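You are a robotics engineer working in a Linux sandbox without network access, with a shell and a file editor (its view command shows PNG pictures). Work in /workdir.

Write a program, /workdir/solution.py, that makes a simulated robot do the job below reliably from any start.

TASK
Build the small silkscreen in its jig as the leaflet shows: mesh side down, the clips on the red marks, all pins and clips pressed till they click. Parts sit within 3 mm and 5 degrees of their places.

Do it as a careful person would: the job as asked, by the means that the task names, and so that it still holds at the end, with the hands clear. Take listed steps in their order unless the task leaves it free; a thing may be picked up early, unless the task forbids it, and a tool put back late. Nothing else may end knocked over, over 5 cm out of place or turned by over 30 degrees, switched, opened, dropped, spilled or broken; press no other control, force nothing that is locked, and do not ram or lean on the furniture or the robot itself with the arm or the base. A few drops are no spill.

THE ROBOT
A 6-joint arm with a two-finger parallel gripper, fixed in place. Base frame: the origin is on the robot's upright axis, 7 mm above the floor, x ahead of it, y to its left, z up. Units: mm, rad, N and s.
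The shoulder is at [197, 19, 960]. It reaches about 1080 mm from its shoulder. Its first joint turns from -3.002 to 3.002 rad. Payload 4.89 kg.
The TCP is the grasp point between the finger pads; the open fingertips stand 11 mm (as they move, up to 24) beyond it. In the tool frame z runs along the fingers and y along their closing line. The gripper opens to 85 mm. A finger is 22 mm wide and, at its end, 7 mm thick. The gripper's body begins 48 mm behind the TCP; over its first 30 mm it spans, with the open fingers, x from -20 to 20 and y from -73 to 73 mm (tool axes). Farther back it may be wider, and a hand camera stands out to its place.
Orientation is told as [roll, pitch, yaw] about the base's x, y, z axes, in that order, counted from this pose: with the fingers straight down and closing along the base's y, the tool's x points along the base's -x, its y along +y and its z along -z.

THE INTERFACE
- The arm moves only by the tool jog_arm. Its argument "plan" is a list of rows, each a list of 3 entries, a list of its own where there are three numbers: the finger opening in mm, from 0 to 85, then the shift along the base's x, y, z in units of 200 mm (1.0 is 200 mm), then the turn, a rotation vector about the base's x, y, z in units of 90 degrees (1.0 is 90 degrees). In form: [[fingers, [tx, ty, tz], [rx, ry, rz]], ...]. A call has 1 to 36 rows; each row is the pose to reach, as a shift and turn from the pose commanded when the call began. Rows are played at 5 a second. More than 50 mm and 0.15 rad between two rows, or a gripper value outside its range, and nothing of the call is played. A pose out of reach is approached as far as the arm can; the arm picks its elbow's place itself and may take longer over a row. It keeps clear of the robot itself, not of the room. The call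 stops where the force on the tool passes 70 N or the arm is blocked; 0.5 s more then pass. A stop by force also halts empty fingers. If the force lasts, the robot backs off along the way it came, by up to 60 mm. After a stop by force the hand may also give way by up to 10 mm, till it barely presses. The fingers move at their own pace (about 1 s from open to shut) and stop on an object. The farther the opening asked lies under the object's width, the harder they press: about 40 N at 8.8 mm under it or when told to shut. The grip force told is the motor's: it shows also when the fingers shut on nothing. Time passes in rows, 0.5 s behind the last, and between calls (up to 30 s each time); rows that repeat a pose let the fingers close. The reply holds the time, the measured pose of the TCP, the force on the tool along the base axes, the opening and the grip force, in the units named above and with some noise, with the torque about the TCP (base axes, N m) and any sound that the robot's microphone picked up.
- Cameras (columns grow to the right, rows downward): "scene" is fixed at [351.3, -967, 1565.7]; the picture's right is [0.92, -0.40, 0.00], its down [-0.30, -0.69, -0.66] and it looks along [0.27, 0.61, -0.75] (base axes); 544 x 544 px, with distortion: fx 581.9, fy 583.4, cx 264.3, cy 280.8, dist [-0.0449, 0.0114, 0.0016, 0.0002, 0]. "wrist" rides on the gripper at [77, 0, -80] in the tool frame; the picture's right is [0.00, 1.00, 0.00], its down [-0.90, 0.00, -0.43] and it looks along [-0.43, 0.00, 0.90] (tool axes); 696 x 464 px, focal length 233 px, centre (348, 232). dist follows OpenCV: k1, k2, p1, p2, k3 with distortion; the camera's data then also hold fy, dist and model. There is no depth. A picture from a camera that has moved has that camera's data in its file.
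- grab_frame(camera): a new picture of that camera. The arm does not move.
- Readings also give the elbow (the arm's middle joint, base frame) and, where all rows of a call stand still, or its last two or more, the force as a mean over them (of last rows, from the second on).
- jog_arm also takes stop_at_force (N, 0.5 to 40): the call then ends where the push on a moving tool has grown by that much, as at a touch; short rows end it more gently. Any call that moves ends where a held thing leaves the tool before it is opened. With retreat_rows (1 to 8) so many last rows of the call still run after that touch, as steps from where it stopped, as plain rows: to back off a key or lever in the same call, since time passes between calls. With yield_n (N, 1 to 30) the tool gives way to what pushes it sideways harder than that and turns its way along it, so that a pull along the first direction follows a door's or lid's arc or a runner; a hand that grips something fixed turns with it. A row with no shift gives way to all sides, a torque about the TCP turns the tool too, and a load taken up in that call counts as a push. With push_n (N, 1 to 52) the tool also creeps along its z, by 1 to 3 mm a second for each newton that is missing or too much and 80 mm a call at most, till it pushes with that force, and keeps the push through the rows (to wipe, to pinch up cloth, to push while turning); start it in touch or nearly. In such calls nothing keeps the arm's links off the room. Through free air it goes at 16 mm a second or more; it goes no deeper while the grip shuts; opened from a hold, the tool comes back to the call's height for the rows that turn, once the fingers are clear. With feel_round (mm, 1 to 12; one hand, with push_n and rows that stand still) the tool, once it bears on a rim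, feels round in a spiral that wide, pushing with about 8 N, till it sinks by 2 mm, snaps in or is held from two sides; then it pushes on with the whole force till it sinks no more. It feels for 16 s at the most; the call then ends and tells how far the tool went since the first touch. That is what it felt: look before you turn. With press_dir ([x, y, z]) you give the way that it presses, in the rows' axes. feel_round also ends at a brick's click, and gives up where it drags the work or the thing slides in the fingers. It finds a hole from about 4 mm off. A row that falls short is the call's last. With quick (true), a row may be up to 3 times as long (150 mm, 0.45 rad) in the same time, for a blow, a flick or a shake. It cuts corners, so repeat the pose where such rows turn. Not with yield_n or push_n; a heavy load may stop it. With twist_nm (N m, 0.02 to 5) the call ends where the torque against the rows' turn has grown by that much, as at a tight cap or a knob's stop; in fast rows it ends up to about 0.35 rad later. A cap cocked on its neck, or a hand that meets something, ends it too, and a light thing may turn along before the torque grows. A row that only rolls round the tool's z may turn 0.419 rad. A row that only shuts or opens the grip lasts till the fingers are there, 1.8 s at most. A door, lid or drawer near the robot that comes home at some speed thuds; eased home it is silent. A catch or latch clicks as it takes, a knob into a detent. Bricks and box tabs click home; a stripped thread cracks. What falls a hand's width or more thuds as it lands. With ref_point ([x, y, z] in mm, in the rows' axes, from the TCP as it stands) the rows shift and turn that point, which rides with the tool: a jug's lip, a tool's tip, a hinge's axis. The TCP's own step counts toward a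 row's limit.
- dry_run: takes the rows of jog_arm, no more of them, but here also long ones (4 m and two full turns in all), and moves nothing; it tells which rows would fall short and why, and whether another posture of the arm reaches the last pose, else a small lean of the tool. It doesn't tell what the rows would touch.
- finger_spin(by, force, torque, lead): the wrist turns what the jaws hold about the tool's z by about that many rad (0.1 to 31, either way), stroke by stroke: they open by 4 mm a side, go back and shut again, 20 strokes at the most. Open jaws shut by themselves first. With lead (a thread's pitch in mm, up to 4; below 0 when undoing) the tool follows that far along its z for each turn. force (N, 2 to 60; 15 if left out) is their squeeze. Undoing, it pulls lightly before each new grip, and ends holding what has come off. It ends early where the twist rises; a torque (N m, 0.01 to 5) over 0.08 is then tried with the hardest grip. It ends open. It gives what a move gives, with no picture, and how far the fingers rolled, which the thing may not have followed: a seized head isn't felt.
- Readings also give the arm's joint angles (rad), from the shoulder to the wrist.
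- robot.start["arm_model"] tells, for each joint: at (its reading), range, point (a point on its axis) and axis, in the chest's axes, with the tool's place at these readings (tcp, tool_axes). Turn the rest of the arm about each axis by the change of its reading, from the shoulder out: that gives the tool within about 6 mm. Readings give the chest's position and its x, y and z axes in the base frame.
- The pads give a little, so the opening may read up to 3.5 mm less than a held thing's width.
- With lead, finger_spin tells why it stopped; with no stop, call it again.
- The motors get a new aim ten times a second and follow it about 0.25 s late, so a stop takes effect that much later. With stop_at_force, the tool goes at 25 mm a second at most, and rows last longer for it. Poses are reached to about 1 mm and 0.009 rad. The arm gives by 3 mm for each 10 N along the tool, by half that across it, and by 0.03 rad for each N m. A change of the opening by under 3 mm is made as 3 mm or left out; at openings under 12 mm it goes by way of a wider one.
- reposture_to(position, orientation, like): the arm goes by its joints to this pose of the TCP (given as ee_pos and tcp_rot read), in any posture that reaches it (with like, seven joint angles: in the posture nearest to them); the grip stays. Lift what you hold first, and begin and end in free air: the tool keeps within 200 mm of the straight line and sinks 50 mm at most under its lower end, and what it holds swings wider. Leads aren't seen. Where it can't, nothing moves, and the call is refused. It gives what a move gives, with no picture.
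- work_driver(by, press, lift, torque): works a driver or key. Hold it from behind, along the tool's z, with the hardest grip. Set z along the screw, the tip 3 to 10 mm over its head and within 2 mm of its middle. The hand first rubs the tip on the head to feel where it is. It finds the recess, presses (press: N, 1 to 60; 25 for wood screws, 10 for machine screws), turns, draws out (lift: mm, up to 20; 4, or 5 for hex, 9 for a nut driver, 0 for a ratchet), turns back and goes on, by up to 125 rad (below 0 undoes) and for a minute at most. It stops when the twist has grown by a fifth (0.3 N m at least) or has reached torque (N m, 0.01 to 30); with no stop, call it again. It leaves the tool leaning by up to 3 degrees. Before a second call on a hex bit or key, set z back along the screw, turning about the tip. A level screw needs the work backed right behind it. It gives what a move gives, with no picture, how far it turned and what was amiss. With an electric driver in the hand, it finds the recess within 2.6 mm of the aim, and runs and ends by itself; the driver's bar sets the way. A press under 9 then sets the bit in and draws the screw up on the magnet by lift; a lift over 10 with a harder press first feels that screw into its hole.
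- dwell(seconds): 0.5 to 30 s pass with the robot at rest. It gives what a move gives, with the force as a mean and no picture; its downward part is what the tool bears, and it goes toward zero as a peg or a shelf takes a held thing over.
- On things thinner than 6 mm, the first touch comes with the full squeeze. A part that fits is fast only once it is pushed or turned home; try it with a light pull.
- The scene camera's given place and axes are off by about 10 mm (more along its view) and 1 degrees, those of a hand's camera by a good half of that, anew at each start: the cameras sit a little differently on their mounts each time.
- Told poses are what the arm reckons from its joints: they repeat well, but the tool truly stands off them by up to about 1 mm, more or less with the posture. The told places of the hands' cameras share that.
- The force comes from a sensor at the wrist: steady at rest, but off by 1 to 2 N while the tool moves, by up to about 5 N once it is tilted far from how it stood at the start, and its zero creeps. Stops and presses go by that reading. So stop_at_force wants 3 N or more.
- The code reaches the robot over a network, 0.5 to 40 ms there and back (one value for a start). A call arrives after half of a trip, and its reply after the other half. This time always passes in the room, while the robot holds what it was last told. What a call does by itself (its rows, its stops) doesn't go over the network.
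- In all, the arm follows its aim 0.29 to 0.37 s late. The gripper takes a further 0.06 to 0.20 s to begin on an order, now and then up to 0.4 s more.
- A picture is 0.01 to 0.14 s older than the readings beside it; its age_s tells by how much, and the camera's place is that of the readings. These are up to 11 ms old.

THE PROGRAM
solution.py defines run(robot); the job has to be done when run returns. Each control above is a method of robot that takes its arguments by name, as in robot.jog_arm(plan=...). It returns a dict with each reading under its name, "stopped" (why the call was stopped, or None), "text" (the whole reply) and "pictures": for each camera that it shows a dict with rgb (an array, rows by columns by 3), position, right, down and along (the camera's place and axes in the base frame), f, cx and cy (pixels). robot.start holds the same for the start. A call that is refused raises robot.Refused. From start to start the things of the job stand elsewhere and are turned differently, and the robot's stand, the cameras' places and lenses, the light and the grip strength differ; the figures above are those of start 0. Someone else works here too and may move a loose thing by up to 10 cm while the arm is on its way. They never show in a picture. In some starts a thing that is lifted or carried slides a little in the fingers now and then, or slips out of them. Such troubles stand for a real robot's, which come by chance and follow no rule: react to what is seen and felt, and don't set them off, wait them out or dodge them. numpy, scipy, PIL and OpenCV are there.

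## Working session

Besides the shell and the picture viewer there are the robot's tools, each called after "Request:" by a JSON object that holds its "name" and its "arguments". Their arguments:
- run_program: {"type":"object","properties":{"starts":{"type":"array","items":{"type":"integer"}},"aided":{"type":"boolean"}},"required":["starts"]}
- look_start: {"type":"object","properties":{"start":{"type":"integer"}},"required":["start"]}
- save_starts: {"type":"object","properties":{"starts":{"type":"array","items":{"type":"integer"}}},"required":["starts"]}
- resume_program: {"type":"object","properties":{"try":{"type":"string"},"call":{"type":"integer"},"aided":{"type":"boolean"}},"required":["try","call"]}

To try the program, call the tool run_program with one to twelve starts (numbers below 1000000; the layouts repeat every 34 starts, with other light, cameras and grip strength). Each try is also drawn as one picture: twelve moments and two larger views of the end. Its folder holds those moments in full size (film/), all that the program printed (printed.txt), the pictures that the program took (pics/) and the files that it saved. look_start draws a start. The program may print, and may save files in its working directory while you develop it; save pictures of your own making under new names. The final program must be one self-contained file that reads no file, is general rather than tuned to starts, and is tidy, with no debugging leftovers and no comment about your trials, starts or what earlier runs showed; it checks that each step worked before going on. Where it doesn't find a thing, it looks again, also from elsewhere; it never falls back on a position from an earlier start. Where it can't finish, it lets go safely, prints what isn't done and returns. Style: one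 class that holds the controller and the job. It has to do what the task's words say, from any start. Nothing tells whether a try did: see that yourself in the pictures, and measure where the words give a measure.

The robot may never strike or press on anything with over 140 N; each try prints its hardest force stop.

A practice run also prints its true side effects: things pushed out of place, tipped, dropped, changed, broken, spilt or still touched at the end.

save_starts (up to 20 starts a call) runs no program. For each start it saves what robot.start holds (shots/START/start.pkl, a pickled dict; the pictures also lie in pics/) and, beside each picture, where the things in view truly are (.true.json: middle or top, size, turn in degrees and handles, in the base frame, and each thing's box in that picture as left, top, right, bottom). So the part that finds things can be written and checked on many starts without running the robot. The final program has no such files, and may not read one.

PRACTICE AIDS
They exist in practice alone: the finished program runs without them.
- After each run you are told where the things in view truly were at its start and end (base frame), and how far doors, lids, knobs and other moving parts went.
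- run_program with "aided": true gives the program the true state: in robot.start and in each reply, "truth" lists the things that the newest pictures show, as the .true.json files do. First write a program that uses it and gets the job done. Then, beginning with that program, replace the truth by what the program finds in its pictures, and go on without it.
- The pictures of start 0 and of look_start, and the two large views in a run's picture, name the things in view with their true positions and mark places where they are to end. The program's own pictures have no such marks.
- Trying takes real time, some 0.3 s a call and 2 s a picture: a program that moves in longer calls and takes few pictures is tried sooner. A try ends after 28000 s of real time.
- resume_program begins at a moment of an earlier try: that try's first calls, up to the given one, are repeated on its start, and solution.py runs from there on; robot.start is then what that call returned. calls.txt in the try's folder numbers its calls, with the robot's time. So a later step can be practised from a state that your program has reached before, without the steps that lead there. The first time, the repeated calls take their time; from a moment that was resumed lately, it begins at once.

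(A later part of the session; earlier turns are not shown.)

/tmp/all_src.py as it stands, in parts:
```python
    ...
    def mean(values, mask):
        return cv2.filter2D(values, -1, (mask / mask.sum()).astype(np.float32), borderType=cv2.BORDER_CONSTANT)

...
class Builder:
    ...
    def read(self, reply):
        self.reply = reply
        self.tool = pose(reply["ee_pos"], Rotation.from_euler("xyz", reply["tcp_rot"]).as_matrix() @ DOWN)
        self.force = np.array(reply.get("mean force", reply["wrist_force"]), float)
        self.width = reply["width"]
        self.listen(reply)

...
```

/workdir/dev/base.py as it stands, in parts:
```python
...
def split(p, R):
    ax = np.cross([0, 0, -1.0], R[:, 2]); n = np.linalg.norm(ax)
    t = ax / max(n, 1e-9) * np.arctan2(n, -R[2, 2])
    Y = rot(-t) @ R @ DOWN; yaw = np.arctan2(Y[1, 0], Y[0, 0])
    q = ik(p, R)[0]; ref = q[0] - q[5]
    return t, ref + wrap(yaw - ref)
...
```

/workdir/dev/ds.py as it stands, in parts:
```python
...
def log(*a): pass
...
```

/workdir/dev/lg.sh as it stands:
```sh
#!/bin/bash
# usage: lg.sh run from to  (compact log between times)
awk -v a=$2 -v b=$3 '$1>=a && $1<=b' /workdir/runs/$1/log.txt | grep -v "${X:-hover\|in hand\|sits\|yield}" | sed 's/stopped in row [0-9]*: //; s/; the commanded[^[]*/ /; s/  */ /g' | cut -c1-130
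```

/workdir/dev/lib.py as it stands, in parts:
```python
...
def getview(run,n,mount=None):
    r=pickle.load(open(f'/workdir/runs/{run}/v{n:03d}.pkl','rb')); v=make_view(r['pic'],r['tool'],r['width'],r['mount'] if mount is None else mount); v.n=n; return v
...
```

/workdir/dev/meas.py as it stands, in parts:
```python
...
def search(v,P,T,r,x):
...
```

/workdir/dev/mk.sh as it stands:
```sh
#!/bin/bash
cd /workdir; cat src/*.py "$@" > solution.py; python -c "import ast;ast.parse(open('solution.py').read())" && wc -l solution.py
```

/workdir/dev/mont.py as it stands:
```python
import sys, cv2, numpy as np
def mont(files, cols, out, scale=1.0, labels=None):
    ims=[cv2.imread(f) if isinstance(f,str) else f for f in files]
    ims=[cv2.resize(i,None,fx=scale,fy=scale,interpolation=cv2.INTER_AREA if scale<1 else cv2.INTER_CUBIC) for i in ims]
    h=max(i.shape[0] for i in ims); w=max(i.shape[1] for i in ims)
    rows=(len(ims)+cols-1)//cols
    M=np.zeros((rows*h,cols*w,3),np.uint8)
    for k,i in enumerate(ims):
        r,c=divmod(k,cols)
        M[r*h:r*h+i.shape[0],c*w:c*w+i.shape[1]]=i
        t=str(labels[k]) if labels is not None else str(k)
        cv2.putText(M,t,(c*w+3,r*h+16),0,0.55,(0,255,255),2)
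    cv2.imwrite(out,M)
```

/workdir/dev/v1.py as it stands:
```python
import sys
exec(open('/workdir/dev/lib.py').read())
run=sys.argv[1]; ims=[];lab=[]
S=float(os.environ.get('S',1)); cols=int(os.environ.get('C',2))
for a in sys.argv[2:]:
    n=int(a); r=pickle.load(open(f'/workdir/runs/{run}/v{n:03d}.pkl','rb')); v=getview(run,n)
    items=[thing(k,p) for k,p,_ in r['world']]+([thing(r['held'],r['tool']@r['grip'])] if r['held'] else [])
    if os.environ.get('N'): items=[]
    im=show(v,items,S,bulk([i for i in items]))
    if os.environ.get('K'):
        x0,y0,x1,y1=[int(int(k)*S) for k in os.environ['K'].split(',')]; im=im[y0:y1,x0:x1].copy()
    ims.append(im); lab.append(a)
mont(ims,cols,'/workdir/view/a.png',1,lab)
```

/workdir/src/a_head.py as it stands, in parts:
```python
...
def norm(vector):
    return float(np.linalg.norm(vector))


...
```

Request:
{"name": "run_program", "arguments": {"starts": [176,177,178,179,180,181,182,183,184,185,186,187]}}

```text
start 176: the program ran to its end; ended at 682 s after 389 calls; force stops 0; side effects: none; picture: runs/039_start176/film.png
truly, at the start (base frame, mm): long frame bar middle [189.0, 569.0, 752.0], turned -92.0 degrees; short frame bar middle [365.0, 348.0, 752.0], turned -169.0 degrees; long frame bar middle [247.0, 577.0, 752.0], turned 91.0 degrees; short frame bar middle [248.0, 409.0, 752.0], turned -3.0 degrees; yellow mesh panel middle [700.0, 611.0, 753.0], turned 75.0 degrees; corner pin middle [598.0, 649.0, 749.0], turned 29.0 degrees; corner pin middle [632.0, 424.0, 750.0], turned 157.0 degrees; corner pin middle [307.0, 695.0, 749.0], turned 112.0 degrees; corner pin middle [295.0, 464.0, 749.0], turned -36.0 degrees; red frame clip middle [777.0, 462.0, 750.0],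 turned -155.0 degrees; red frame clip middle [316.0, 591.0, 750.0], turned 154.0 degrees; red frame clip middle [700.0, 394.0, 750.0], turned 141.0 degrees; red frame clip middle [571.0, 359.0, 750.0], turned 133.0 degrees; silkscreen leaflet middle [423.0, 860.0, 875.0], turned 7.0 degrees
truly, at the end (base frame, mm): long frame bar middle [466.0, 504.0, 762.0], turned -179.0 degrees; short frame bar middle [370.0, 571.0, 761.0], turned -89.0 degrees; long frame bar middle [464.0, 642.0, 762.0], turned 1.0 degrees; short frame bar middle [559.0, 575.0, 761.0], turned -89.0 degrees; yellow mesh panel middle [465.0, 573.0, 762.0], turned 1.0 degrees; corner pin middle [372.0, 502.0, 768.0], turned 163.0 degrees; corner pin middle [558.0, 644.0, 768.0], turned -126.0 degrees; corner pin middle [370.0, 640.0, 768.0], turned 136.0 degrees; corner pin middle [560.0, 505.0, 768.0], turned -42.0 degrees; red frame clip middle [506.0, 508.0, 767.0], turned -179.0 degrees; red frame clip middle [503.0, 639.0, 767.0], turned -179.0 degrees; red frame clip middle [423.0, 638.0, 767.0], turned -179.0 degrees; red frame clip middle [426.0, 506.0, 767.0], turned -179.0 degrees; silkscreen leaflet middle [423.0, 860.0, 875.0], turned 7.0 degrees
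The silkscreen is built.

start 177: the program ran to its end; ended at 797 s after 440 calls; force stops 1, the hardest at 70 N; side effects: none; picture: runs/039_start177/film.png
truly, at the start (base frame, mm): long frame bar middle [613.0, 206.0, 744.0], turned 176.0 degrees; short frame bar middle [545.0, 350.0, 744.0], turned -69.0 degrees; long frame bar middle [768.0, 269.0, 744.0], turned 7.0 degrees; short frame bar middle [826.0, 342.0, 744.0], turned 172.0 degrees; yellow mesh panel middle [760.0, -148.0, 744.0], turned 3.0 degrees; corner pin middle [642.0, 174.0, 749.0], turned 164.0 degrees; corner pin middle [617.0, 56.0, 742.0], turned -114.0 degrees; corner pin middle [857.0, -38.0, 742.0], turned -4.0 degrees; corner pin middle [550.0, 143.0, 741.0], turned -133.0 degrees; red frame clip middle [634.0, -235.0, 742.0], turned -75.0 degrees; red frame clip middle [550.0, -113.0, 742.0], turned 20.0 degrees; red frame clip middle [529.0, 56.0, 742.0], turned 33.0 degrees; red frame clip middle [786.0, -273.0, 742.0], turned -3.0 degrees
truly, at the end (base frame, mm): long frame bar middle [816.0, 48.0, 753.0], turned 88.0 degrees; short frame bar middle [744.0, -44.0, 753.0], turned -2.0 degrees; long frame bar middle [678.0, 52.0, 753.0], turned -92.0 degrees; short frame bar middle [750.0, 144.0, 753.0], turned 178.0 degrees; yellow mesh panel middle [747.0, 50.0, 753.0], turned 88.0 degrees; corner pin middle [813.0, -46.0, 760.0], turned 119.0 degrees; corner pin middle [681.0, 146.0, 760.0], turned 124.0 degrees; corner pin middle [819.0, 142.0, 760.0], turned 142.0 degrees; corner pin middle [675.0, -42.0, 760.0], turned -152.0 degrees; red frame clip middle [811.0, 7.0, 759.0], turned -92.0 degrees; red frame clip middle [683.0, 92.0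, 759.0], turned 88.0 degrees; red frame clip middle [680.0, 12.0, 759.0], turned 88.0 degrees; red frame clip middle [814.0, 87.0, 759.0], turned 88.0 degrees; silkscreen leaflet middle [1031.0, -20.0, 867.0], turned -88.0 degrees; worn rubber middle [745.0, -341.0, 739.0], turned -2.0 degrees; new rubber middle [567.0, -395.0, 739.0], turned -92.0 degrees
The silkscreen is built.

start 178: the program ran to its end; ended at 1842 s after 943 calls; force stops 0; side effects: none; picture: runs/039_start178/film.png
truly, at the start (base frame, mm): long frame bar middle [714.0, -173.0, 742.0], turned 16.0 degrees; short frame bar middle [453.0, -278.0, 742.0], turned 85.0 degrees; long frame bar middle [697.0, -241.0, 742.0], turned 4.0 degrees; short frame bar middle [547.0, -256.0, 742.0], turned -73.0 degrees; yellow mesh panel middle [687.0, -674.0, 742.0], turned 4.0 degrees; corner pin middle [529.0, -689.0, 739.0], turned -72.0 degrees; corner pin middle [488.0, -535.0, 740.0], turned 152.0 degrees; corner pin middle [582.0, -550.0, 743.0], turned 162.0 degrees; corner pin middle [554.0, -498.0, 739.0], turned 37.0 degrees; red frame clip middle [509.0, -743.0, 740.0], turned 15.0 degrees; red frame clip middle [612.0, -778.0, 740.0], turned -103.0 degrees; red frame clip middle [490.0, -631.0, 740.0], turned -105.0 degrees; red frame clip middle [632.0, -333.0, 740.0], turned 145.0 degrees; green pilot lens middle [608.0, 85.0, 758.0], turned -87.0 degrees; brass thumb nut middle [538.0, 50.0, 740.0], turned -87.0 degrees; framed glass middle [752.0, -15.0, 738.0], turned 3.0 degrees
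truly, at the end (base frame, mm): long frame bar middle [613.0, -479.0, 751.0], turned -87.0 degrees; short frame bar middle [677.0, -381.0, 751.0], turned 3.0 degrees; long frame bar middle [751.0, -472.0, 751.0], turned -87.0 degrees; short frame bar middle [687.0, -569.0, 751.0], turned 3.0 degrees; yellow mesh panel middle [687.0, -675.0, 742.0], turned 3.0 degrees; corner pin middle [618.0, -573.0, 758.0], turned -145.0 degrees; corner pin middle [746.0, -378.0, 758.0], turned 46.0 degrees; corner pin middle [581.0, -547.0, 744.0], turned 134.0 degrees; corner pin middle [608.0, -385.0, 758.0], turned 8.0 degrees; red frame clip middle [509.0, -743.0, 740.0], turned 15.0 degrees; red frame clip middle [612.0, -778.0, 740.0], turned -103.0 degrees; red frame clip middle [490.0, -631.0, 740.0], turned -105.0 degrees; red frame clip middle [632.0, -333.0, 740.0], turned 145.0 degrees; worn rubber middle [712.0, -865.0, 737.0], turned 3.0 degrees; new rubber middle [539.0, -933.0, 737.0], turned -87.0 degrees; silkscreen leaflet middle [971.0, -443.0, 865.0], turned -77.0 degrees
Not done: pin, panel, clip, clip, clip, clip still to be fitted (a pin was moved).

start 179: the program ran to its end; ended at 771 s after 451 calls; force stops 0; side effects: none; picture: runs/039_start179/film.png
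truly, at the start (base frame, mm): long frame bar middle [674.0, -381.0, 750.0], turned 8.0 degrees; short frame bar middle [470.0, -319.0, 750.0], turned -89.0 degrees; long frame bar middle [723.0, -280.0, 750.0], turned 168.0 degrees; short frame bar middle [536.0, -332.0, 750.0], turned -90.0 degrees; yellow mesh panel middle [691.0, -738.0, 750.0], turned -179.0 degrees; corner pin middle [504.0, -728.0, 747.0], turned -39.0 degrees; corner pin middle [419.0, -320.0, 748.0], turned -155.0 degrees; corner pin middle [517.0, -532.0, 748.0], turned 21.0 degrees; corner pin middle [434.0, -688.0, 747.0], turned -162.0 degrees; red frame clip middle [428.0, -516.0, 748.0], turned -74.0 degrees; red frame clip middle [555.0, -730.0, 748.0], turned 157.0 degrees; red frame clip middle [458.0, -848.0, 748.0], turned -139.0 degrees; red frame clip middle [529.0, -620.0, 748.0], turned 4.0 degrees
truly, at the end (base frame, mm): long frame bar middle [583.0, -549.0, 759.0], turned -92.0 degrees; short frame bar middle [656.0, -458.0, 759.0], turned -2.0 degrees; long frame bar middle [721.0, -554.0, 759.0], turned 88.0 degrees; short frame bar middle [649.0, -646.0, 759.0], turned -2.0 degrees; yellow mesh panel middle [652.0, -551.0, 759.0], turned -92.0 degrees; corner pin middle [725.0, -461.0, 766.0], turned 43.0 degrees; corner pin middle [587.0, -455.0, 766.0], turned 111.0 degrees; corner pin middle [717.0, -648.0, 766.0], turned 148.0 degrees; corner pin middle [580.0, -643.0, 766.0], turned -139.0 degrees; red frame clip middle [719.0, -513.0, 765.0], turned -92.0 degrees; red frame clip middle [585.0, -588.0, 765.0], turned 89.0 degrees; red frame clip middle [588.0, -508.0, 765.0], turned 88.0 degrees; red frame clip middle [716.0, -593.0, 765.0], turned 87.0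 degrees; silkscreen leaflet middle [934.0, -623.0, 873.0], turned -99.0 degrees; framed glass middle [765.0, -101.0, 746.0], turned -2.0 degrees
The silkscreen is built.

start 180: the program ran to its end; ended at 733 s after 404 calls; force stops 0; side effects: none; picture: runs/039_start180/film.png
truly, at the start (base frame, mm): long frame bar middle [709.0, -331.0, 744.0], turned 3.0 degrees; short frame bar middle [660.0, -185.0, 744.0], turned -171.0 degrees; long frame bar middle [689.0, -280.0, 744.0], turned 5.0 degrees; short frame bar middle [538.0, -293.0, 744.0], turned -96.0 degrees; yellow mesh panel middle [717.0, -714.0, 744.0], turned -14.0 degrees; corner pin middle [486.0, -537.0, 741.0], turned -165.0 degrees; corner pin middle [589.0, -247.0, 742.0], turned -91.0 degrees; corner pin middle [567.0, -743.0, 741.0], turned -68.0 degrees; corner pin middle [736.0, -231.0, 741.0], turned -47.0 degrees; red frame clip middle [491.0, -674.0, 741.0], turned 138.0 degrees; red frame clip middle [569.0, -641.0, 741.0], turned -14.0 degrees; red frame clip middle [579.0, -440.0, 741.0], turned -86.0 degrees; red frame clip middle [581.0, -519.0, 741.0], turned -34.0 degrees
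truly, at the end (base frame, mm): long frame bar middle [769.0, -491.0, 753.0], turned 95.0 degrees; short frame bar middle [708.0, -591.0, 753.0], turned -175.0 degrees; long frame bar middle [632.0, -503.0, 753.0], turned -85.0 degrees; short frame bar middle [693.0, -403.0, 753.0], turned -175.0 degrees; yellow mesh panel middle [701.0, -496.0, 753.0], turned -85.0 degrees; corner pin middle [639.0, -596.0, 759.0], turned -138.0 degrees; corner pin middle [776.0, -585.0, 759.0], turned 155.0 degrees; corner pin middle [761.0, -398.0, 759.0], turned 49.0 degrees; corner pin middle [624.0, -409.0, 759.0], turned 140.0 degrees; red frame clip middle [638.0, -541.0, 758.0], turned 95.0 degrees; red frame clip middle [763.0, -451.0, 758.0], turned -85.0 degrees; red frame clip middle [632.0, -461.0, 758.0], turned 95.0 degrees; red frame clip middle [769.0, -530.0, 758.0], turned -86.0 degrees; silkscreen leaflet middle [953.0, -574.0, 866.0], turned -78.0 degrees; worn rubber middle [742.0, -886.0, 738.0], turned 5.0 degrees
The silkscreen is built.

start 181: the program ran to its end; ended at 947 s after 538 calls; force stops 0; side effects: none; picture: runs/039_start181/film.png
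truly, at the start (base frame, mm): long frame bar middle [560.0, -506.0, 745.0], turned -6.0 degrees; short frame bar middle [312.0, -354.0, 745.0], turned 112.0 degrees; long frame bar middle [606.0, -429.0, 745.0], turned 169.0 degrees; short frame bar middle [418.0, -430.0, 745.0], turned -96.0 degrees; yellow mesh panel middle [515.0, -926.0, 745.0], turned 97.0 degrees; corner pin middle [610.0, -371.0, 742.0], turned -90.0 degrees; corner pin middle [316.0, -818.0, 743.0], turned -132.0 degrees; corner pin middle [326.0, -759.0, 742.0], turned 137.0 degrees; corner pin middle [459.0, -391.0, 742.0], turned 1.0 degrees; red frame clip middle [309.0, -692.0, 742.0], turned 129.0 degrees; red frame clip middle [311.0, -947.0, 742.0], turned 90.0 degrees; red frame clip middle [414.0, -625.0, 742.0], turned -152.0 degrees; red frame clip middle [412.0, -764.0, 742.0], turned -176.0 degrees
truly, at the end (base frame, mm): long frame bar middle [604.0, -677.0, 754.0], turned -96.0 degrees; short frame bar middle [525.0, -763.0, 754.0], turned -6.0 degrees; long frame bar middle [467.0, -662.0, 754.0], turned 84.0 degrees; short frame bar middle [546.0, -576.0, 754.0], turned -6.0 degrees; yellow mesh panel middle [535.0, -669.0, 754.0], turned 84.0 degrees; corner pin middle [594.0, -770.0, 760.0], turned 51.0 degrees; corner pin middle [477.0, -568.0, 760.0], turned 120.0 degrees; corner pin middle [614.0, -583.0, 760.0], turned 70.0 degrees; corner pin middle [457.0, -755.0, 760.0], turned -139.0 degrees; red frame clip middle [596.0, -716.0, 760.0], turned 84.0 degrees; red frame clip middle [604.0, -636.0, 760.0], turned 84.0 degrees; red frame clip middle [465.0, -702.0, 760.0], turned 84.0 degrees; red frame clip middle [474.0, -622.0, 760.0], turned 84.0 degrees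; silkscreen leaflet middle [778.0, -696.0, 868.0], turned -96.0 degrees; worn rubber middle [503.0, -1059.0, 739.0], turned -6.0 degrees
The silkscreen is built.

start 182: the program ran to its end; ended at 921 s after 516 calls; force stops 0; side effects: none; picture: runs/039_start182/film.png
truly, at the start (base frame, mm): long frame bar middle [439.0, 547.0, 742.0], turned 97.0 degrees; short frame bar middle [287.0, 335.0, 742.0], turned 168.0 degrees; long frame bar middle [330.0, 533.0, 742.0], turned -57.0 degrees; short frame bar middle [377.0, 404.0, 742.0], turned 0.0 degrees; yellow mesh panel middle [827.0, 605.0, 742.0], turned 30.0 degrees; corner pin middle [680.0, 432.0, 739.0], turned 123.0 degrees; corner pin middle [494.0, 429.0, 740.0], turned 67.0 degrees; corner pin middle [594.0, 334.0, 739.0], turned 59.0 degrees; corner pin middle [503.0, 331.0, 739.0], turned -47.0 degrees; red frame clip middle [789.0, 422.0, 740.0], turned 46.0 degrees; red frame clip middle [860.0, 337.0, 740.0], turned -11.0 degrees; red frame clip middle [773.0, 355.0, 740.0], turned -119.0 degrees; red frame clip middle [868.0, 462.0, 740.0], turned 46.0 degrees; green pilot lens middle [35.0, 511.0, 758.0], turned 0.0 degrees; red fuse carrier middle [-5.0, 511.0, 753.0], turned 0.0 degrees; plug-in timer middle [-59.0, 512.0, 765.0], turned 0.0 degrees
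truly, at the end (base frame, mm): long frame bar middle [598.0, 618.0, 751.0], turned -1.0 degrees; short frame bar middle [692.0, 548.0, 751.0], turned 89.0 degrees; long frame bar middle [597.0, 480.0, 751.0], turned 179.0 degrees; short frame bar middle [504.0, 550.0, 751.0], turned 89.0 degrees; yellow mesh panel middle [597.0, 549.0, 751.0], turned -1.0 degrees; corner pin middle [691.0, 479.0, 758.0], turned -49.0 degrees; corner pin middle [503.0, 482.0, 758.0], turned -114.0 degrees; corner pin middle [504.0, 619.0, 758.0], turned 133.0 degrees; corner pin middle [692.0, 617.0, 758.0], turned -79.0 degrees; red frame clip middle [557.0, 484.0, 757.0], turned -1.0 degrees; red frame clip middle [638.0, 614.0, 757.0], turned -1.0 degrees; red frame clip middle [637.0, 483.0, 757.0], turned 179.0 degrees; red frame clip middle [558.0, 615.0, 757.0], turned -1.0 degrees; silkscreen leaflet middle [605.0, 829.0, 865.0], turned 3.0 degrees; framed glass middle [144.0, 648.0, 738.0], turned 90.0 degrees
The silkscreen is built.

start 183: the program ran to its end; ended at 845 s after 483 calls; force stops 0; side effects: none; picture: runs/039_start183/film.png
truly, at the start (base frame, mm): long frame bar middle [283.0, 552.0, 755.0], turned 89.0 degrees; short frame bar middle [419.0, 324.0, 755.0], turned 162.0 degrees; long frame bar middle [231.0, 553.0, 755.0], turned 89.0 degrees; short frame bar middle [221.0, 385.0, 755.0], turned -162.0 degrees; yellow mesh panel middle [716.0, 532.0, 756.0], turned -79.0 degrees; corner pin middle [567.0, 388.0, 752.0], turned 54.0 degrees; corner pin middle [303.0, 597.0, 754.0], turned -176.0 degrees; corner pin middle [151.0, 587.0, 752.0], turned 133.0 degrees; corner pin middle [508.0, 427.0, 752.0], turned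 66.0 degrees; red frame clip middle [625.0, 402.0, 753.0], turned 10.0 degrees; red frame clip middle [376.0, 425.0, 753.0], turned 105.0 degrees; red frame clip middle [740.0, 370.0, 753.0], turned -163.0 degrees; red frame clip middle [619.0, 323.0, 753.0], turned 151.0 degrees; framed glass middle [-5.0, 646.0, 751.0], turned 89.0 degrees; green pilot lens middle [-116.0, 511.0, 771.0], turned -1.0 degrees; brass thumb nut middle [-87.0, 438.0, 753.0], turned -1.0 degrees
truly, at the end (base frame, mm): long frame bar middle [449.0, 610.0, 765.0], turned -1.0 degrees; short frame bar middle [353.0, 543.0, 764.0], turned 89.0 degrees; long frame bar middle [445.0, 472.0, 765.0], turned -1.0 degrees; short frame bar middle [541.0, 538.0, 764.0], turned -91.0 degrees; yellow mesh panel middle [447.0, 541.0, 765.0], turned 179.0 degrees; corner pin middle [352.0, 474.0, 771.0], turned -136.0 degrees; corner pin middle [543.0, 608.0, 771.0], turned 167.0 degrees; corner pin middle [355.0, 612.0, 771.0], turned 133.0 degrees; corner pin middle [539.0, 470.0, 771.0], turned -47.0 degrees; red frame clip middle [489.0, 606.0, 770.0], turned -1.0 degrees; red frame clip middle [486.0, 475.0, 770.0], turned 179.0 degrees; red frame clip middle [406.0, 477.0, 770.0], turned 179.0 degrees; red frame clip middle [409.0, 608.0, 770.0], turned 179.0 degrees; silkscreen leaflet middle [425.0, 816.0, 878.0], turned 2.0 degrees
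The silkscreen is built.

start 184: the program ran to its end; ended at 794 s after 450 calls; force stops 0; side effects: none; picture: runs/039_start184/film.png
truly, at the start (base frame, mm): long frame bar middle [567.0, -502.0, 755.0], turned -2.0 degrees; short frame bar middle [373.0, -409.0, 755.0], turned -105.0 degrees; long frame bar middle [583.0, -425.0, 755.0], turned -16.0 degrees; short frame bar middle [437.0, -410.0, 755.0], turned -94.0 degrees; yellow mesh panel middle [571.0, -889.0, 755.0], turned -9.0 degrees; corner pin middle [373.0, -542.0, 752.0], turned -92.0 degrees; corner pin middle [351.0, -705.0, 752.0], turned 127.0 degrees; corner pin middle [374.0, -846.0, 752.0], turned 79.0 degrees; corner pin middle [393.0, -940.0, 752.0], turned -102.0 degrees; red frame clip middle [346.0, -780.0, 753.0], turned 28.0 degrees; red frame clip middle [430.0, -832.0, 753.0], turned -126.0 degrees; red frame clip middle [446.0, -699.0, 753.0], turned 19.0 degrees; red frame clip middle [446.0, -627.0, 753.0], turned -71.0 degrees; brass thumb nut middle [485.0, -105.0, 753.0], turned -94.0 degrees; green pilot lens middle [559.0, -79.0, 771.0], turned -94.0 degrees; framed glass middle [690.0, -196.0, 751.0], turned -4.0 degrees
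truly, at the end (base frame, mm): long frame bar middle [497.0, -639.0, 764.0], turned -93.0 degrees; short frame bar middle [560.0, -737.0, 764.0], turned 176.0 degrees; long frame bar middle [634.0, -648.0, 764.0], turned -93.0 degrees; short frame bar middle [571.0, -549.0, 764.0], turned -4.0 degrees; yellow mesh panel middle [565.0, -642.0, 764.0], turned -94.0 degrees; corner pin middle [628.0, -741.0, 771.0], turned -107.0 degrees; corner pin middle [491.0, -732.0, 771.0], turned -157.0 degrees; corner pin middle [640.0, -554.0, 771.0], turned 53.0 degrees; corner pin middle [502.0, -545.0, 771.0], turned 128.0 degrees; red frame clip middle [497.0, -678.0, 770.0], turned -94.0 degrees; red frame clip middle [628.0, -686.0, 770.0], turned -94.0 degrees; red frame clip middle [633.0, -607.0, 770.0], turned -93.0 degrees; red frame clip middle [503.0, -598.0, 770.0], turned 86.0 degrees; silkscreen leaflet middle [837.0, -661.0, 878.0], turned -81.0 degrees
The silkscreen is built.

start 185: the program ran to its end; ended at 876 s after 492 calls; force stops 0; side effects: none; picture: runs/039_start185/film.png
truly, at the start (base frame, mm): long frame bar middle [624.0, -213.0, 756.0], turned 1.0 degrees; short frame bar middle [429.0, -267.0, 756.0], turned -82.0 degrees; long frame bar middle [650.0, -257.0, 756.0], turned 0.0 degrees; short frame bar middle [492.0, -278.0, 756.0], turned -90.0 degrees; yellow mesh panel middle [583.0, -715.0, 756.0], turned -3.0 degrees; corner pin middle [650.0, -308.0, 752.0], turned 87.0 degrees; corner pin middle [607.0, -361.0, 756.0], turned 107.0 degrees; corner pin middle [760.0, -507.0, 754.0], turned 160.0 degrees; corner pin middle [489.0, -445.0, 752.0], turned -103.0 degrees; red frame clip middle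 [397.0, -474.0, 753.0], turned -119.0 degrees; red frame clip middle [418.0, -709.0, 753.0], turned -59.0 degrees; red frame clip middle [446.0, -619.0, 753.0], turned 143.0 degrees; red frame clip middle [502.0, -500.0, 753.0], turned 91.0 degrees; framed glass middle [706.0, -31.0, 752.0], turned 2.0 degrees; brass thumb nut middle [493.0, 40.0, 753.0], turned -88.0 degrees; green pilot lens middle [564.0, 73.0, 771.0], turned -88.0 degrees
truly, at the end (base frame, mm): long frame bar middle [693.0, -486.0, 765.0], turned -88.0 degrees; short frame bar middle [621.0, -394.0, 765.0], turned 2.0 degrees; long frame bar middle [555.0, -490.0, 765.0], turned -88.0 degrees; short frame bar middle [627.0, -582.0, 765.0], turned -178.0 degrees; yellow mesh panel middle [625.0, -488.0, 765.0], turned -88.0 degrees; corner pin middle [558.0, -584.0, 771.0], turned -121.0 degrees; corner pin middle [696.0, -580.0, 771.0], turned -53.0 degrees; corner pin middle [552.0, -396.0, 771.0], turned 71.0 degrees; corner pin middle [690.0, -392.0, 771.0], turned 80.0 degrees; red frame clip middle [691.0, -525.0, 770.0], turned -88.0 degrees; red frame clip middle [560.0, -530.0, 770.0], turned -87.0 degrees; red frame clip middle [689.0, -445.0, 770.0], turned 92.0 degrees; red frame clip middle [558.0, -450.0, 770.0], turned -88.0 degrees; silkscreen leaflet middle [870.0, -520.0, 878.0], turned -85.0 degrees
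The silkscreen is built.

start 186: the program ran to its end; ended at 787 s after 445 calls; force stops 0; side effects: none; picture: runs/039_start186/film.png
truly, at the start (base frame, mm): long frame bar middle [601.0, -362.0, 753.0], turned -7.0 degrees; short frame bar middle [473.0, -237.0, 753.0], turned 94.0 degrees; long frame bar middle [610.0, -298.0, 753.0], turned 0.0 degrees; short frame bar middle [591.0, -245.0, 753.0], turned -175.0 degrees; yellow mesh panel middle [549.0, -761.0, 754.0], turned 11.0 degrees; corner pin middle [394.0, -559.0, 750.0], turned -59.0 degrees; corner pin middle [535.0, -190.0, 751.0], turned 138.0 degrees; corner pin middle [393.0, -292.0, 750.0], turned 83.0 degrees; corner pin middle [573.0, -650.0, 750.0], turned -66.0 degrees; red frame clip middle [387.0, -710.0, 751.0], turned -2.0 degrees; red frame clip middle [598.0, -659.0, 751.0], turned -77.0 degrees; red frame clip middle [695.0, -661.0, 751.0], turned -94.0 degrees; red frame clip middle [377.0, -775.0, 751.0], turned -178.0 degrees; framed glass middle [690.0, -58.0, 749.0], turned 0.0 degrees; green pilot lens middle [552.0, 51.0, 769.0], turned -90.0 degrees; brass thumb nut middle [480.0, 20.0, 751.0], turned -90.0 degrees
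truly, at the end (base frame, mm): long frame bar middle [662.0, -512.0, 763.0], turned -90.0 degrees; short frame bar middle [594.0, -418.0, 762.0], turned 180.0 degrees; long frame bar middle [524.0, -512.0, 763.0], turned -90.0 degrees; short frame bar middle [593.0, -606.0, 762.0], turned 180.0 degrees; yellow mesh panel middle [593.0, -511.0, 763.0], turned -90.0 degrees; corner pin middle [662.0, -418.0, 769.0], turned 45.0 degrees; corner pin middle [524.0, -606.0, 769.0], turned -129.0 degrees; corner pin middle [662.0, -606.0, 769.0], turned 92.0 degrees; corner pin middle [524.0, -418.0, 769.0], turned -18.0 degrees; red frame clip middle [527.0, -551.0, 768.0], turned -90.0 degrees; red frame clip middle [659.0, -471.0, 768.0], turned -90.0 degrees; red frame clip middle [658.0, -551.0, 768.0], turned -90.0 degrees; red frame clip middle [527.0, -471.0, 768.0], turned 90.0 degrees; silkscreen leaflet middle [853.0, -454.0, 876.0], turned -93.0 degrees
The silkscreen is built.

start 187: the program ran to its end; ended at 788 s after 458 calls; force stops 0; side effects: none; picture: runs/039_start187/film.png
truly, at the start (base frame, mm): long frame bar middle [692.0, -367.0, 742.0], turned -4.0 degrees; short frame bar middle [461.0, -301.0, 742.0], turned -93.0 degrees; long frame bar middle [668.0, -316.0, 742.0], turned -1.0 degrees; short frame bar middle [723.0, -275.0, 742.0], turned 0.0 degrees; yellow mesh panel middle [715.0, -766.0, 742.0], turned -83.0 degrees; corner pin middle [724.0, -398.0, 739.0], turned -153.0 degrees; corner pin middle [517.0, -714.0, 740.0], turned -41.0 degrees; corner pin middle [525.0, -345.0, 739.0], turned 60.0 degrees; corner pin middle [546.0, -509.0, 739.0], turned 179.0 degrees; red frame clip middle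 [440.0, -505.0, 740.0], turned -111.0 degrees; red frame clip middle [582.0, -689.0, 740.0], turned -99.0 degrees; red frame clip middle [465.0, -781.0, 740.0], turned 124.0 degrees; red frame clip middle [531.0, -794.0, 740.0], turned -38.0 degrees; green pilot lens middle [646.0, 24.0, 758.0], turned -92.0 degrees; brass thumb nut middle [573.0, -4.0, 740.0], turned -92.0 degrees; red fuse carrier middle [647.0, 64.0, 753.0], turned -92.0 degrees
truly, at the end (base frame, mm): long frame bar middle [739.0, -542.0, 751.0], turned -92.0 degrees; short frame bar middle [673.0, -446.0, 751.0], turned -2.0 degrees; long frame bar middle [601.0, -538.0, 751.0], turned -92.0 degrees; short frame bar middle [667.0, -634.0, 751.0], turned -2.0 degrees; yellow mesh panel middle [669.0, -540.0, 751.0], turned -92.0 degrees; corner pin middle [604.0, -444.0, 758.0], turned 35.0 degrees; corner pin middle [741.0, -448.0, 758.0], turned 25.0 degrees; corner pin middle [736.0, -636.0, 758.0], turned -129.0 degrees; corner pin middle [598.0, -632.0, 758.0], turned -136.0 degrees; red frame clip middle [602.0, -577.0, 757.0], turned -92.0 degrees; red frame clip middle [605.0, -498.0, 757.0], turned -93.0 degrees; red frame clip middle [733.0, -582.0, 757.0], turned 88.0 degrees; red frame clip middle [736.0, -502.0, 757.0], turned 88.0 degrees; silkscreen leaflet middle [928.0, -555.0, 865.0], turned -98.0 degrees; worn rubber middle [667.0, -931.0, 737.0], turned -2.0 degrees
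The silkscreen is built.
```

```bash
cd /workdir && cp solution.py /workdir/final_039.py && dev/mk.sh dev/log.py
```

```text
1688 solution.py
```

Request:
{"name": "run_program", "arguments": {"starts": [178], "aided": true}}

```text
start 178: the program ran to its end; ended at 1399 s after 764 calls; force stops 0; side effects: none; picture: runs/040_start178/film.png
truly, at the start (base frame, mm): long frame bar middle [714.0, -173.0, 742.0], turned 16.0 degrees; short frame bar middle [453.0, -278.0, 742.0], turned 85.0 degrees; long frame bar middle [697.0, -241.0, 742.0], turned 4.0 degrees; short frame bar middle [547.0, -256.0, 742.0], turned -73.0 degrees; yellow mesh panel middle [687.0, -674.0, 742.0], turned 4.0 degrees; corner pin middle [529.0, -689.0, 739.0], turned -72.0 degrees; corner pin middle [488.0, -535.0, 740.0], turned 152.0 degrees; corner pin middle [582.0, -550.0, 743.0], turned 162.0 degrees; corner pin middle [554.0, -498.0, 739.0], turned 37.0 degrees; red frame clip middle [509.0, -743.0, 740.0], turned 15.0 degrees; red frame clip middle [612.0, -778.0, 740.0], turned -103.0 degrees; red frame clip middle [490.0, -631.0, 740.0], turned -105.0 degrees; red frame clip middle [632.0, -333.0, 740.0], turned 145.0 degrees; green pilot lens middle [608.0, 85.0, 758.0], turned -87.0 degrees; brass thumb nut middle [538.0, 50.0, 740.0], turned -87.0 degrees; framed glass middle [752.0, -15.0, 738.0], turned 3.0 degrees
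truly, at the end (base frame, mm): long frame bar middle [612.0, -478.0, 751.0], turned 93.0 degrees; short frame bar middle [676.0, -381.0, 751.0], turned 3.0 degrees; long frame bar middle [750.0, -471.0, 751.0], turned -87.0 degrees; short frame bar middle [687.0, -568.0, 751.0], turned 3.0 degrees; yellow mesh panel middle [680.0, -474.0, 751.0], turned 93.0 degrees; corner pin middle [755.0, -565.0, 758.0], turned -146.0 degrees; corner pin middle [744.0, -377.0, 758.0], turned 54.0 degrees; corner pin middle [607.0, -384.0, 758.0], turned 155.0 degrees; corner pin middle [618.0, -572.0, 758.0], turned -106.0 degrees; red frame clip middle [743.0, -431.0, 757.0], turned 94.0 degrees; red frame clip middle [617.0, -518.0, 757.0], turned -87.0 degrees; red frame clip middle [612.0, -438.0, 757.0], turned -87.0 degrees; red frame clip middle [748.0, -511.0, 757.0], turned -87.0 degrees; silkscreen leaflet middle [971.0, -443.0, 865.0], turned -77.0 degrees; worn rubber middle [712.0, -865.0, 737.0], turned 3.0 degrees
The silkscreen is built.
```

```bash
cd /workdir && dev/lg.sh 040_start178 0 1200 | grep -E 'TROUBLE|found|way cost|inspect|round|hover|RAKE|shut|touch' | cut -c1-150 | awk '$1>250 || /found/' | head -75; ls runs/039_start178/pics | wc -l; ls runs/039_start178/pics | tail -4
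```

```text
 55 found pa 0.87 lo 0.82 lo 0.79 sh 0.86 sh 0.86 cl 0.73 cl 0.72 cl 0.72 cl 0.70 pi 0.55 pi 0.31 pi 0.29 pi 0.24 missing [] 5 15
 192 found pa 0.86 lo 0.78 sh 0.85 sh 0.84 cl 0.73 cl 0.69 cl 0.60 cl 0.57 pi 0.36 pi 0.30 pi 0.29 pi 0.28 missing [] 25 39
 278 inspect short bar [54, 55] merit 0.79 tilt 0.2 [-208.94 -217.12 -9.3 ] T [-0.3 0.2 -0.4] tilt 0/0
 278 way cost 0.0 slot 1 lean 0/0 cam low 38 38
 291 shut short -0.4 22.0 49.1
 317 inspect pin [60, 61] merit 0.67 tilt 78.4 [ 18.26 -131.07 -1.95] T [ 0.1 0.5 -0. ] tilt 76/78
 317 way cost 8.1 slot None lean 0/0 cam high 27 33 ROUGH
 324 shut short -0.2 15.5 48.6
 348 inspect pin [63, 64] merit 0.31 tilt 77.6 [-252.06 -59.73 -1.47] T [-0.6 0.5 -0.5] tilt 76/78
 348 round merit 0.32 tilt 77.3 [-252.07 -59.72 -1.66] T [-0.6 0.5 -0.3] tilt 76/77
 348 way cost 2.1 slot 1 lean 48/28 cam high 32 32
 364 shut short -0.0 15.5 48.7
 390 press 13 N touch 6.1 end [-0.31 0.29 -0.3 ] [-0.89 2.13] lean 0.0 snap
 400 inspect pin [67, 68] merit 0.32 tilt 81.3 [ 73.86 -103.82 5.52] T [-1.1 1.7 -3.7] tilt 105/81
 400 round merit 0.29 tilt 83.5 [ 74.24 -102.89 2.56] T [-1.5 1.8 -0.8] tilt 105/83
 400 TROUBLE a pin isn't where it was None [ 62.45 -117.81 68.22]
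 484 found pa 0.87 cl 0.78 cl 0.74 cl 0.70 cl 0.69 pi 0.24 pi 0.22 pi 0.22 missing [] 69 83
 493 inspect pin [90, 91] merit 0.19 tilt 116.4 [138.38 -84.14 11.66] T [13.1 49.2 3.1] tilt 0/116
 493 round merit 0.45 tilt 106.2 [ 70.88 -105.04 0.6 ] T [-0.1 -0.8 -0.3] tilt 105/106
 507 inspect pin [92, 93] merit 0.57 tilt 104.4 [ 71.41 -104.88 0.92] T [-0.5 -0.1 -0.5] tilt 105/104
 507 way cost 9.2 slot None lean 8/15 cam low 35 35 ROUGH
 515 shut short 0.5 18.0 48.2
 517 TROUBLE stopped on the way the held thing left the tool [-91.83 -92.46 49.42]
 588 found pa 0.85 cl 0.75 cl 0.74 cl 0.70 cl 0.68 pi 0.44 pi 0.32 pi 0.32 missing [] 95 109
 597 inspect pin [116, 117] merit 0.50 tilt 178.6 [-11.82 -92.99 11.78] T [-0.5 0.6 -1. ] tilt 180/179
 597 way cost 9.0 slot None lean 41/33 cam high 24 24
 607 shut short 0.5 8.1 49.5
 627 inspect pin [120, 121] merit 0.19 tilt 78.1 [-248.44 -58.91 -1.66] T [-0.4 -0.7 1.7] tilt 92/78
 627 round merit 0.31 tilt 94.5 [-252.53 -59.29 -1.13] T [-0. -3.4 0.2] tilt 92/94
 627 way cost 4.5 slot 3 lean 48/44 cam high 32 32
 647 shut short -0.4 15.5 48.9
 689 press 26 N touch 6.8 end [-0.38 -0.52 -0.4 ] [-1.4 -0.66] lean 0.0 snap
 700 inspect pin [124, 125] merit 0.05 tilt 106.5 [ 75.02 -88.06 21.43] T [ 19.5 -13.7 -6.1] tilt 0/106
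 700 round merit 0.29 tilt 86.5 [ 72.73 -49.42 4.54] T [-18. -24.8 12. ] tilt 0/87
 700 TROUBLE a pin isn't where it was None [ 75.69 -105.99 77.02]
 775 found pa 0.87 cl 0.70 cl 0.67 cl 0.66 cl 0.63 pi 0.28 pi 0.22 missing [] 126 140
 784 inspect pin [145, 146] merit 0.45 tilt 79.3 [ 202.12 -163.77 -1.12] T [-0.2 0.2 -0.9] tilt 76/79
 784 round merit 0.45 tilt 77.7 [ 202.07 -163.82 -1.3 ] T [-0.1 0.1 -0.6] tilt 76/78
 784 way cost 4.7 slot 0 lean 34/42 cam low 32 32
 798 shut short -0.3 16.1 48.6
 825 press 19 N touch 5.8 end [ 0.28 0.62 -0.1 ] [1.56 1.42] lean 0.0 snap
 834 inspect pin [149, 150] merit 0.21 tilt 109.7 [138.54 -83.63 12.43] T [12.8 49.4 2.7] tilt 0/110
 834 round merit 0.15 tilt 104.9 [134.38 -64.01 14.43] T [-10.6 41.5 1. ] tilt 0/105
 834 TROUBLE a pin isn't where it was None [141.92 -65.42 74.62]
 899 found pa 0.85 cl 0.70 cl 0.68 cl 0.67 cl 0.56 pi 0.32 missing [] 151 165
 908 inspect pin [168, 169] merit 0.03 tilt 101.3 [113.29 -60.12 18.45] T [-6.6 20.2 -2.8] tilt 0/101
 908 round merit 0.31 tilt 79.4 [ 78.01 -79.91 24.21] T [ 8.2 -14.7 -7.3] tilt 0/79
 921 inspect pin [170, 171] merit 0.05 tilt 86.7 [ 77.99 -80.72 20.12] T [ 8.9 -14.5 -3.6] tilt 0/87
 921 round merit 0.60 tilt 89.9 [ 45.98 -195.31 -1.52] T [ 0.7 -0.1 -0.2] tilt 92/90
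 942 inspect pin [172, 173] merit 0.37 tilt 90.5 [ 46.13 -194.57 -0.07] T [-0.1 0.1 -1.7] tilt 92/91
 942 round merit 0.37 tilt 87.4 [ 45.78 -194.51 -0.09] T [-0.2 -0.3 -1.4] tilt 92/87
 942 way cost 7.3 slot None lean 0/0 cam low 47 47 ROUGH
 959 shut short -0.1 30.4 48.7
 978 inspect pin [175, 176] merit 0.25 tilt 88.2 [-249.33 -59.57 -1.18] T [ 0.1 0.8 -0.4] tilt 92/88
 978 round merit 0.23 tilt 91.2 [-249.38 -59.06 -1.14] T [-0.4 0.7 -0.6] tilt 92/91
 978 TROUBLE a pin isn't where it was None [-266.87 -63.81 58.92]
1048 found pa 0.83 cl 0.74 cl 0.73 cl 0.72 cl 0.66 pi 0.27 missing [] 177 191
1056 inspect pin [194, 195] merit 0.16 tilt 80.9 [-251.41 -59.46 -2.08] T [ 0.1 -1.1 1. ] tilt 92/81
1056 round merit 0.37 tilt 167.8 [-110.24 -80.27 26.75] T [ 11.2 -14.3 -13.9] tilt 0/168
1070 inspect pin [196, 197] merit 0.01 tilt 156.3 [-110.34 -81.09 23.94] T [ 11.3 -14.6 -10.8] tilt 0/156
1070 round merit 0.68 tilt 82.4 [-250.33 -57.4 -1.26] T [-1.7 -1.1 0. ] tilt 92/82
1084 inspect pin [198, 199] merit 0.24 tilt 92.7 [-249.66 -59.33 -1.09] T [-0.1 0.4 -0.8] tilt 92/93
1084 round merit 0.26 tilt 91.7 [-249.58 -59.33 -1.37] T [-0.1 0.5 -0.4] tilt 92/92
1084 way cost 4.8 slot 2 lean 48/44 cam high 32 32
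1099 shut short 0.2 15.2 48.5
1124 press 22 N touch 5.9 end [-0.6 -0.16 -0.3 ] [-1.3 -2.79] lean 0.0 snap
1173 inspect panel [210, 211] merit 0.84 tilt 0.0 [198.68 -5.07 -8.04] T [ 0.5 0.1 -1.6] tilt 0/0
1173 way cost 1.5 slot 0 lean 0/0 cam low 22 22
1181 shut short -0.0 5.9 47.8
742
994_wrist.json
994_wrist.png
997_wrist.json
997_wrist.png
```

```bash
cd /workdir && N=1 C=3 S=2.0 K=240,150,460,300 python dev/v1.py 040_start178 60 61 63 64 67 68 175 176 198
```

```text
(no output)
```

View /workdir/view/a.png

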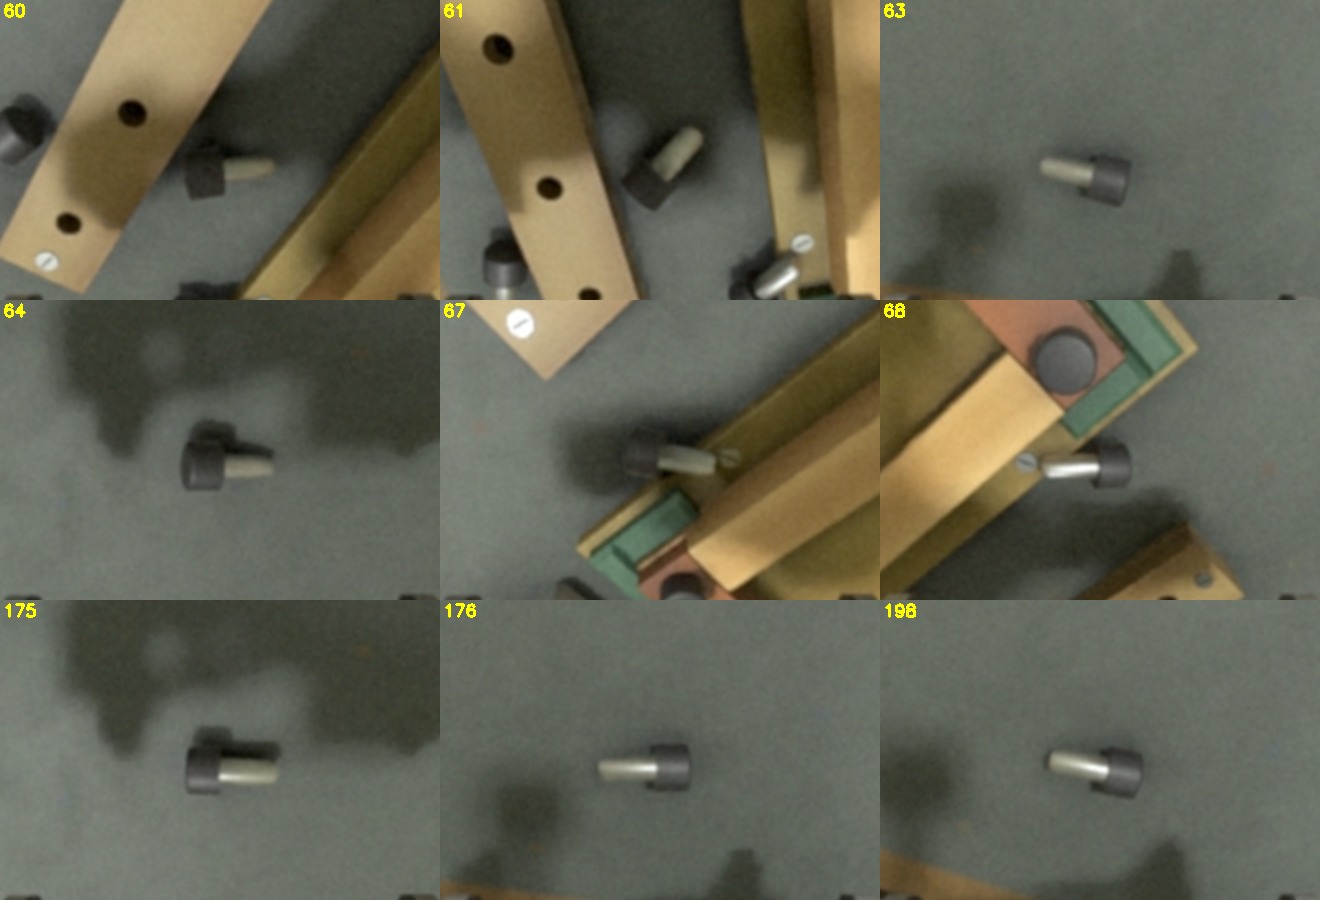

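```bash
cd /workdir && cat dev/lib.py | head -30; cat > dev/t45.py <<'EOF'
exec(open('/workdir/dev/ds.py').read())
def grad(t):
    return np.sqrt((cv2.Sobel(t,-1,1,0,scale=.125)**2+cv2.Sobel(t,-1,0,1,scale=.125)**2).sum(axis=2))
def job(run):
    L=open(f'/workdir/runs/{run}/log.txt').read().split('\n'); M={}
    for i,l in enumerate(L):
        m=re.search(r'inspect (pin|clip)',l)
        if m:
            k=m.group(1); l2=L[i+1] if ' round ' in L[i+1] else l
            m=re.search(r'merit ([\d.]+).* T \[(.*)\] tilt',l2)
            if m and norm([float(x) for x in m.group(2).split()])<2.5: M.setdefault(k,[]).append(float(m.group(1)))
    out=[]
    for n in (5,8,10,13):
        v=getview(run,n); g=grad(v.tones); G=grad(cv2.GaussianBlur(v.tones,(0,0),2.0)); f=v.free>0
        top=f&(G>np.percentile(G[f],97))
        r=np.median((cv2.dilate(g,np.ones((3,3)))/G)[top])
        out.append((2/np.sqrt(max(r*r-1,.01)),np.percentile(g[f],25),np.percentile(G[f],90),np.percentile(g[f],95),np.median(v.rgb[f])))
    return run,np.mean(M.get('pin',[np.nan])),np.min(M.get('pin',[np.nan])),np.mean(M.get('clip',[np.nan])),*np.mean(out,axis=0)
runs=[f.split('/')[-2] for f in sorted(glob.glob('/workdir/runs/0*_start*/v015.pkl')) if f.split('/')[-2][:3] in ('028','029','030','031','032','037','038','040')]
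with Pool(2) as p: R=p.map(job,runs)
R=[r for r in R if np.isfinite(r[1]) and np.isfinite(r[3])]; R.sort(key=lambda r:r[1]); pickle.dump(R,open('/workdir/dev/blur.pkl','wb'))
print('run pinmean pinmin clip blur noise contrast g95 level')
for r in R[:9]+R[-4:]: print(r[0],np.round(r[1:],2))
A=np.array([r[1:] for r in R]); print(np.round(np.corrcoef(A.T)[[0,2]],2)); print(np.round(np.percentile(A,[0,25,50,75,100],axis=0),2))
EOF
python dev/t45.py; df -h /workdir | tail -1
```

```text
import sys,glob,pickle,time,json,os
sys.path.insert(0,'/workdir/dev')
from mont import mont
_src=''.join(open(_f).read() for _f in sorted(glob.glob('/workdir/src/*.py'))); open('/tmp/all_src.py','w').write(_src); exec(compile(_src,'/tmp/all_src.py','exec'))
np.set_printoptions(precision=3,suppress=True,linewidth=170)
def oldviews(run):
    out=[]
    for f in sorted(glob.glob(f'/workdir/runs/{run}/v*.pkl')):
        r=pickle.load(open(f,'rb'))
        if r['pic']['rgb'].shape[1]==696: out.append(make_view(r['pic'],pose(r['p'],r['R']),r['g']))
    return out
def show(view,items=(),S=1.5,blockers=np.zeros((0,5,3)),hand=False,radius=1.5,crop=None,half=60):
    im=((np.clip(view.rgb,0,255)[:,:,::-1]/255)**0.8*255).astype(np.uint8)
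    if hand: im[view.free==0,0]=150
    o=np.zeros(2); size=(int(im.shape[1]*S),int(im.shape[0]*S))
    if crop is not None: o=project(view,np.array(crop,float))-half; size=(int(2*half*S),)*2
    im=cv2.warpAffine(im,np.array([[S,0,-o[0]*S],[0,S,-o[1]*S]]),size,flags=cv2.INTER_CUBIC)
    for it in items:
        s=trace(view,it,radius,blockers)
        if s is None: continue
        for u,m,g in zip(project(view,s.points),s.miss,s.strength):
            c=(0,255,0) if abs(m)<0.8 and g>0.3 else (255,0,255)
            cv2.circle(im,tuple(np.round((u-o)*S).astype(int).tolist()),1,c,-1)
    return im

def getview(run,n,mount=None):
    r=pickle.load(open(f'/workdir/runs/{run}/v{n:03d}.pkl','rb')); v=make_view(r['pic'],r['tool'],r['width'],r['mount'] if mount is None else mount); v.n=n; return v
def truth(s): return json.load(open(f'/workdir/shots/{s%34}/pics/000_scene.true.json'))['things']
def survey_run(s): return '%03d_start%d'%(10 if s<12 else 11 if s<23 else 12,s)
def load_survey(s):
run pinmean pinmin clip blur noise contrast g95 level
031_start128 [ 0.42  0.33  0.7   0.9   0.1   0.82  1.89 87.26]
037_start160 [ 0.43  0.38  0.72  1.24  0.14  0.83  1.62 81.26]
040_start178 [ 0.45  0.23  0.71  1.16  0.13  0.83  1.72 86.85]
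030_start122 [  0.45   0.4    0.55   1.19   0.11   0.87   1.74 106.28]
028_start61 [ 0.47  0.33  0.79  1.24  0.08  0.81  1.61 88.1 ]
031_start133 [ 0.47  0.38  0.65  1.14  0.13  0.81  1.68 96.64]
028_start48 [ 0.49  0.38  0.72  1.2   0.1   0.82  1.63 88.59]
038_start175 [ 0.5   0.45  0.64  1.17  0.08  0.77  1.57 93.16]
031_start145 [ 0.5   0.38  0.73  1.09  0.07  0.74  1.56 88.84]
029_start117 [ 0.74  0.54  0.6   0.83  0.12  0.91  2.21 85.65]
032_start141 [ 0.74  0.7   0.63  0.81  0.07  0.86  2.03 87.87]
038_start165 [  0.76   0.68   0.7    0.88   0.08   0.83   1.97 100.69]
029_start114 [  0.77   0.7    0.66   0.84   0.07   0.81   1.84 101.7 ]
[[ 1.    0.89  0.02 -0.81 -0.22  0.25  0.63  0.09]
 [ 0.02 -0.    1.    0.06 -0.18  0.21  0.1   0.27]]
[[  0.42   0.23   0.47   0.79   0.07   0.71   1.55  65.56]
 [  0.56   0.45   0.65   0.89   0.07   0.81   1.75  88.1 ]
 [  0.62   0.53   0.69   0.94   0.08   0.83   1.84  96.87]
 [  0.67   0.59   0.72   1.03   0.1    0.87   1.96 106.23]
 [  0.77   0.7    0.79   1.24   0.14   0.99   2.28 131.17]]
/dev/vda        252G   24G   58G  29% //workdir/dev/t45.py:16: RuntimeWarning: divide by zero encountered in divide
  r=np.median((cv2.dilate(g,np.ones((3,3)))/G)[top])
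/workdir/dev/t45.py:16: RuntimeWarning: divide by zero encountered in divide
  r=np.median((cv2.dilate(g,np.ones((3,3)))/G)[top])
```

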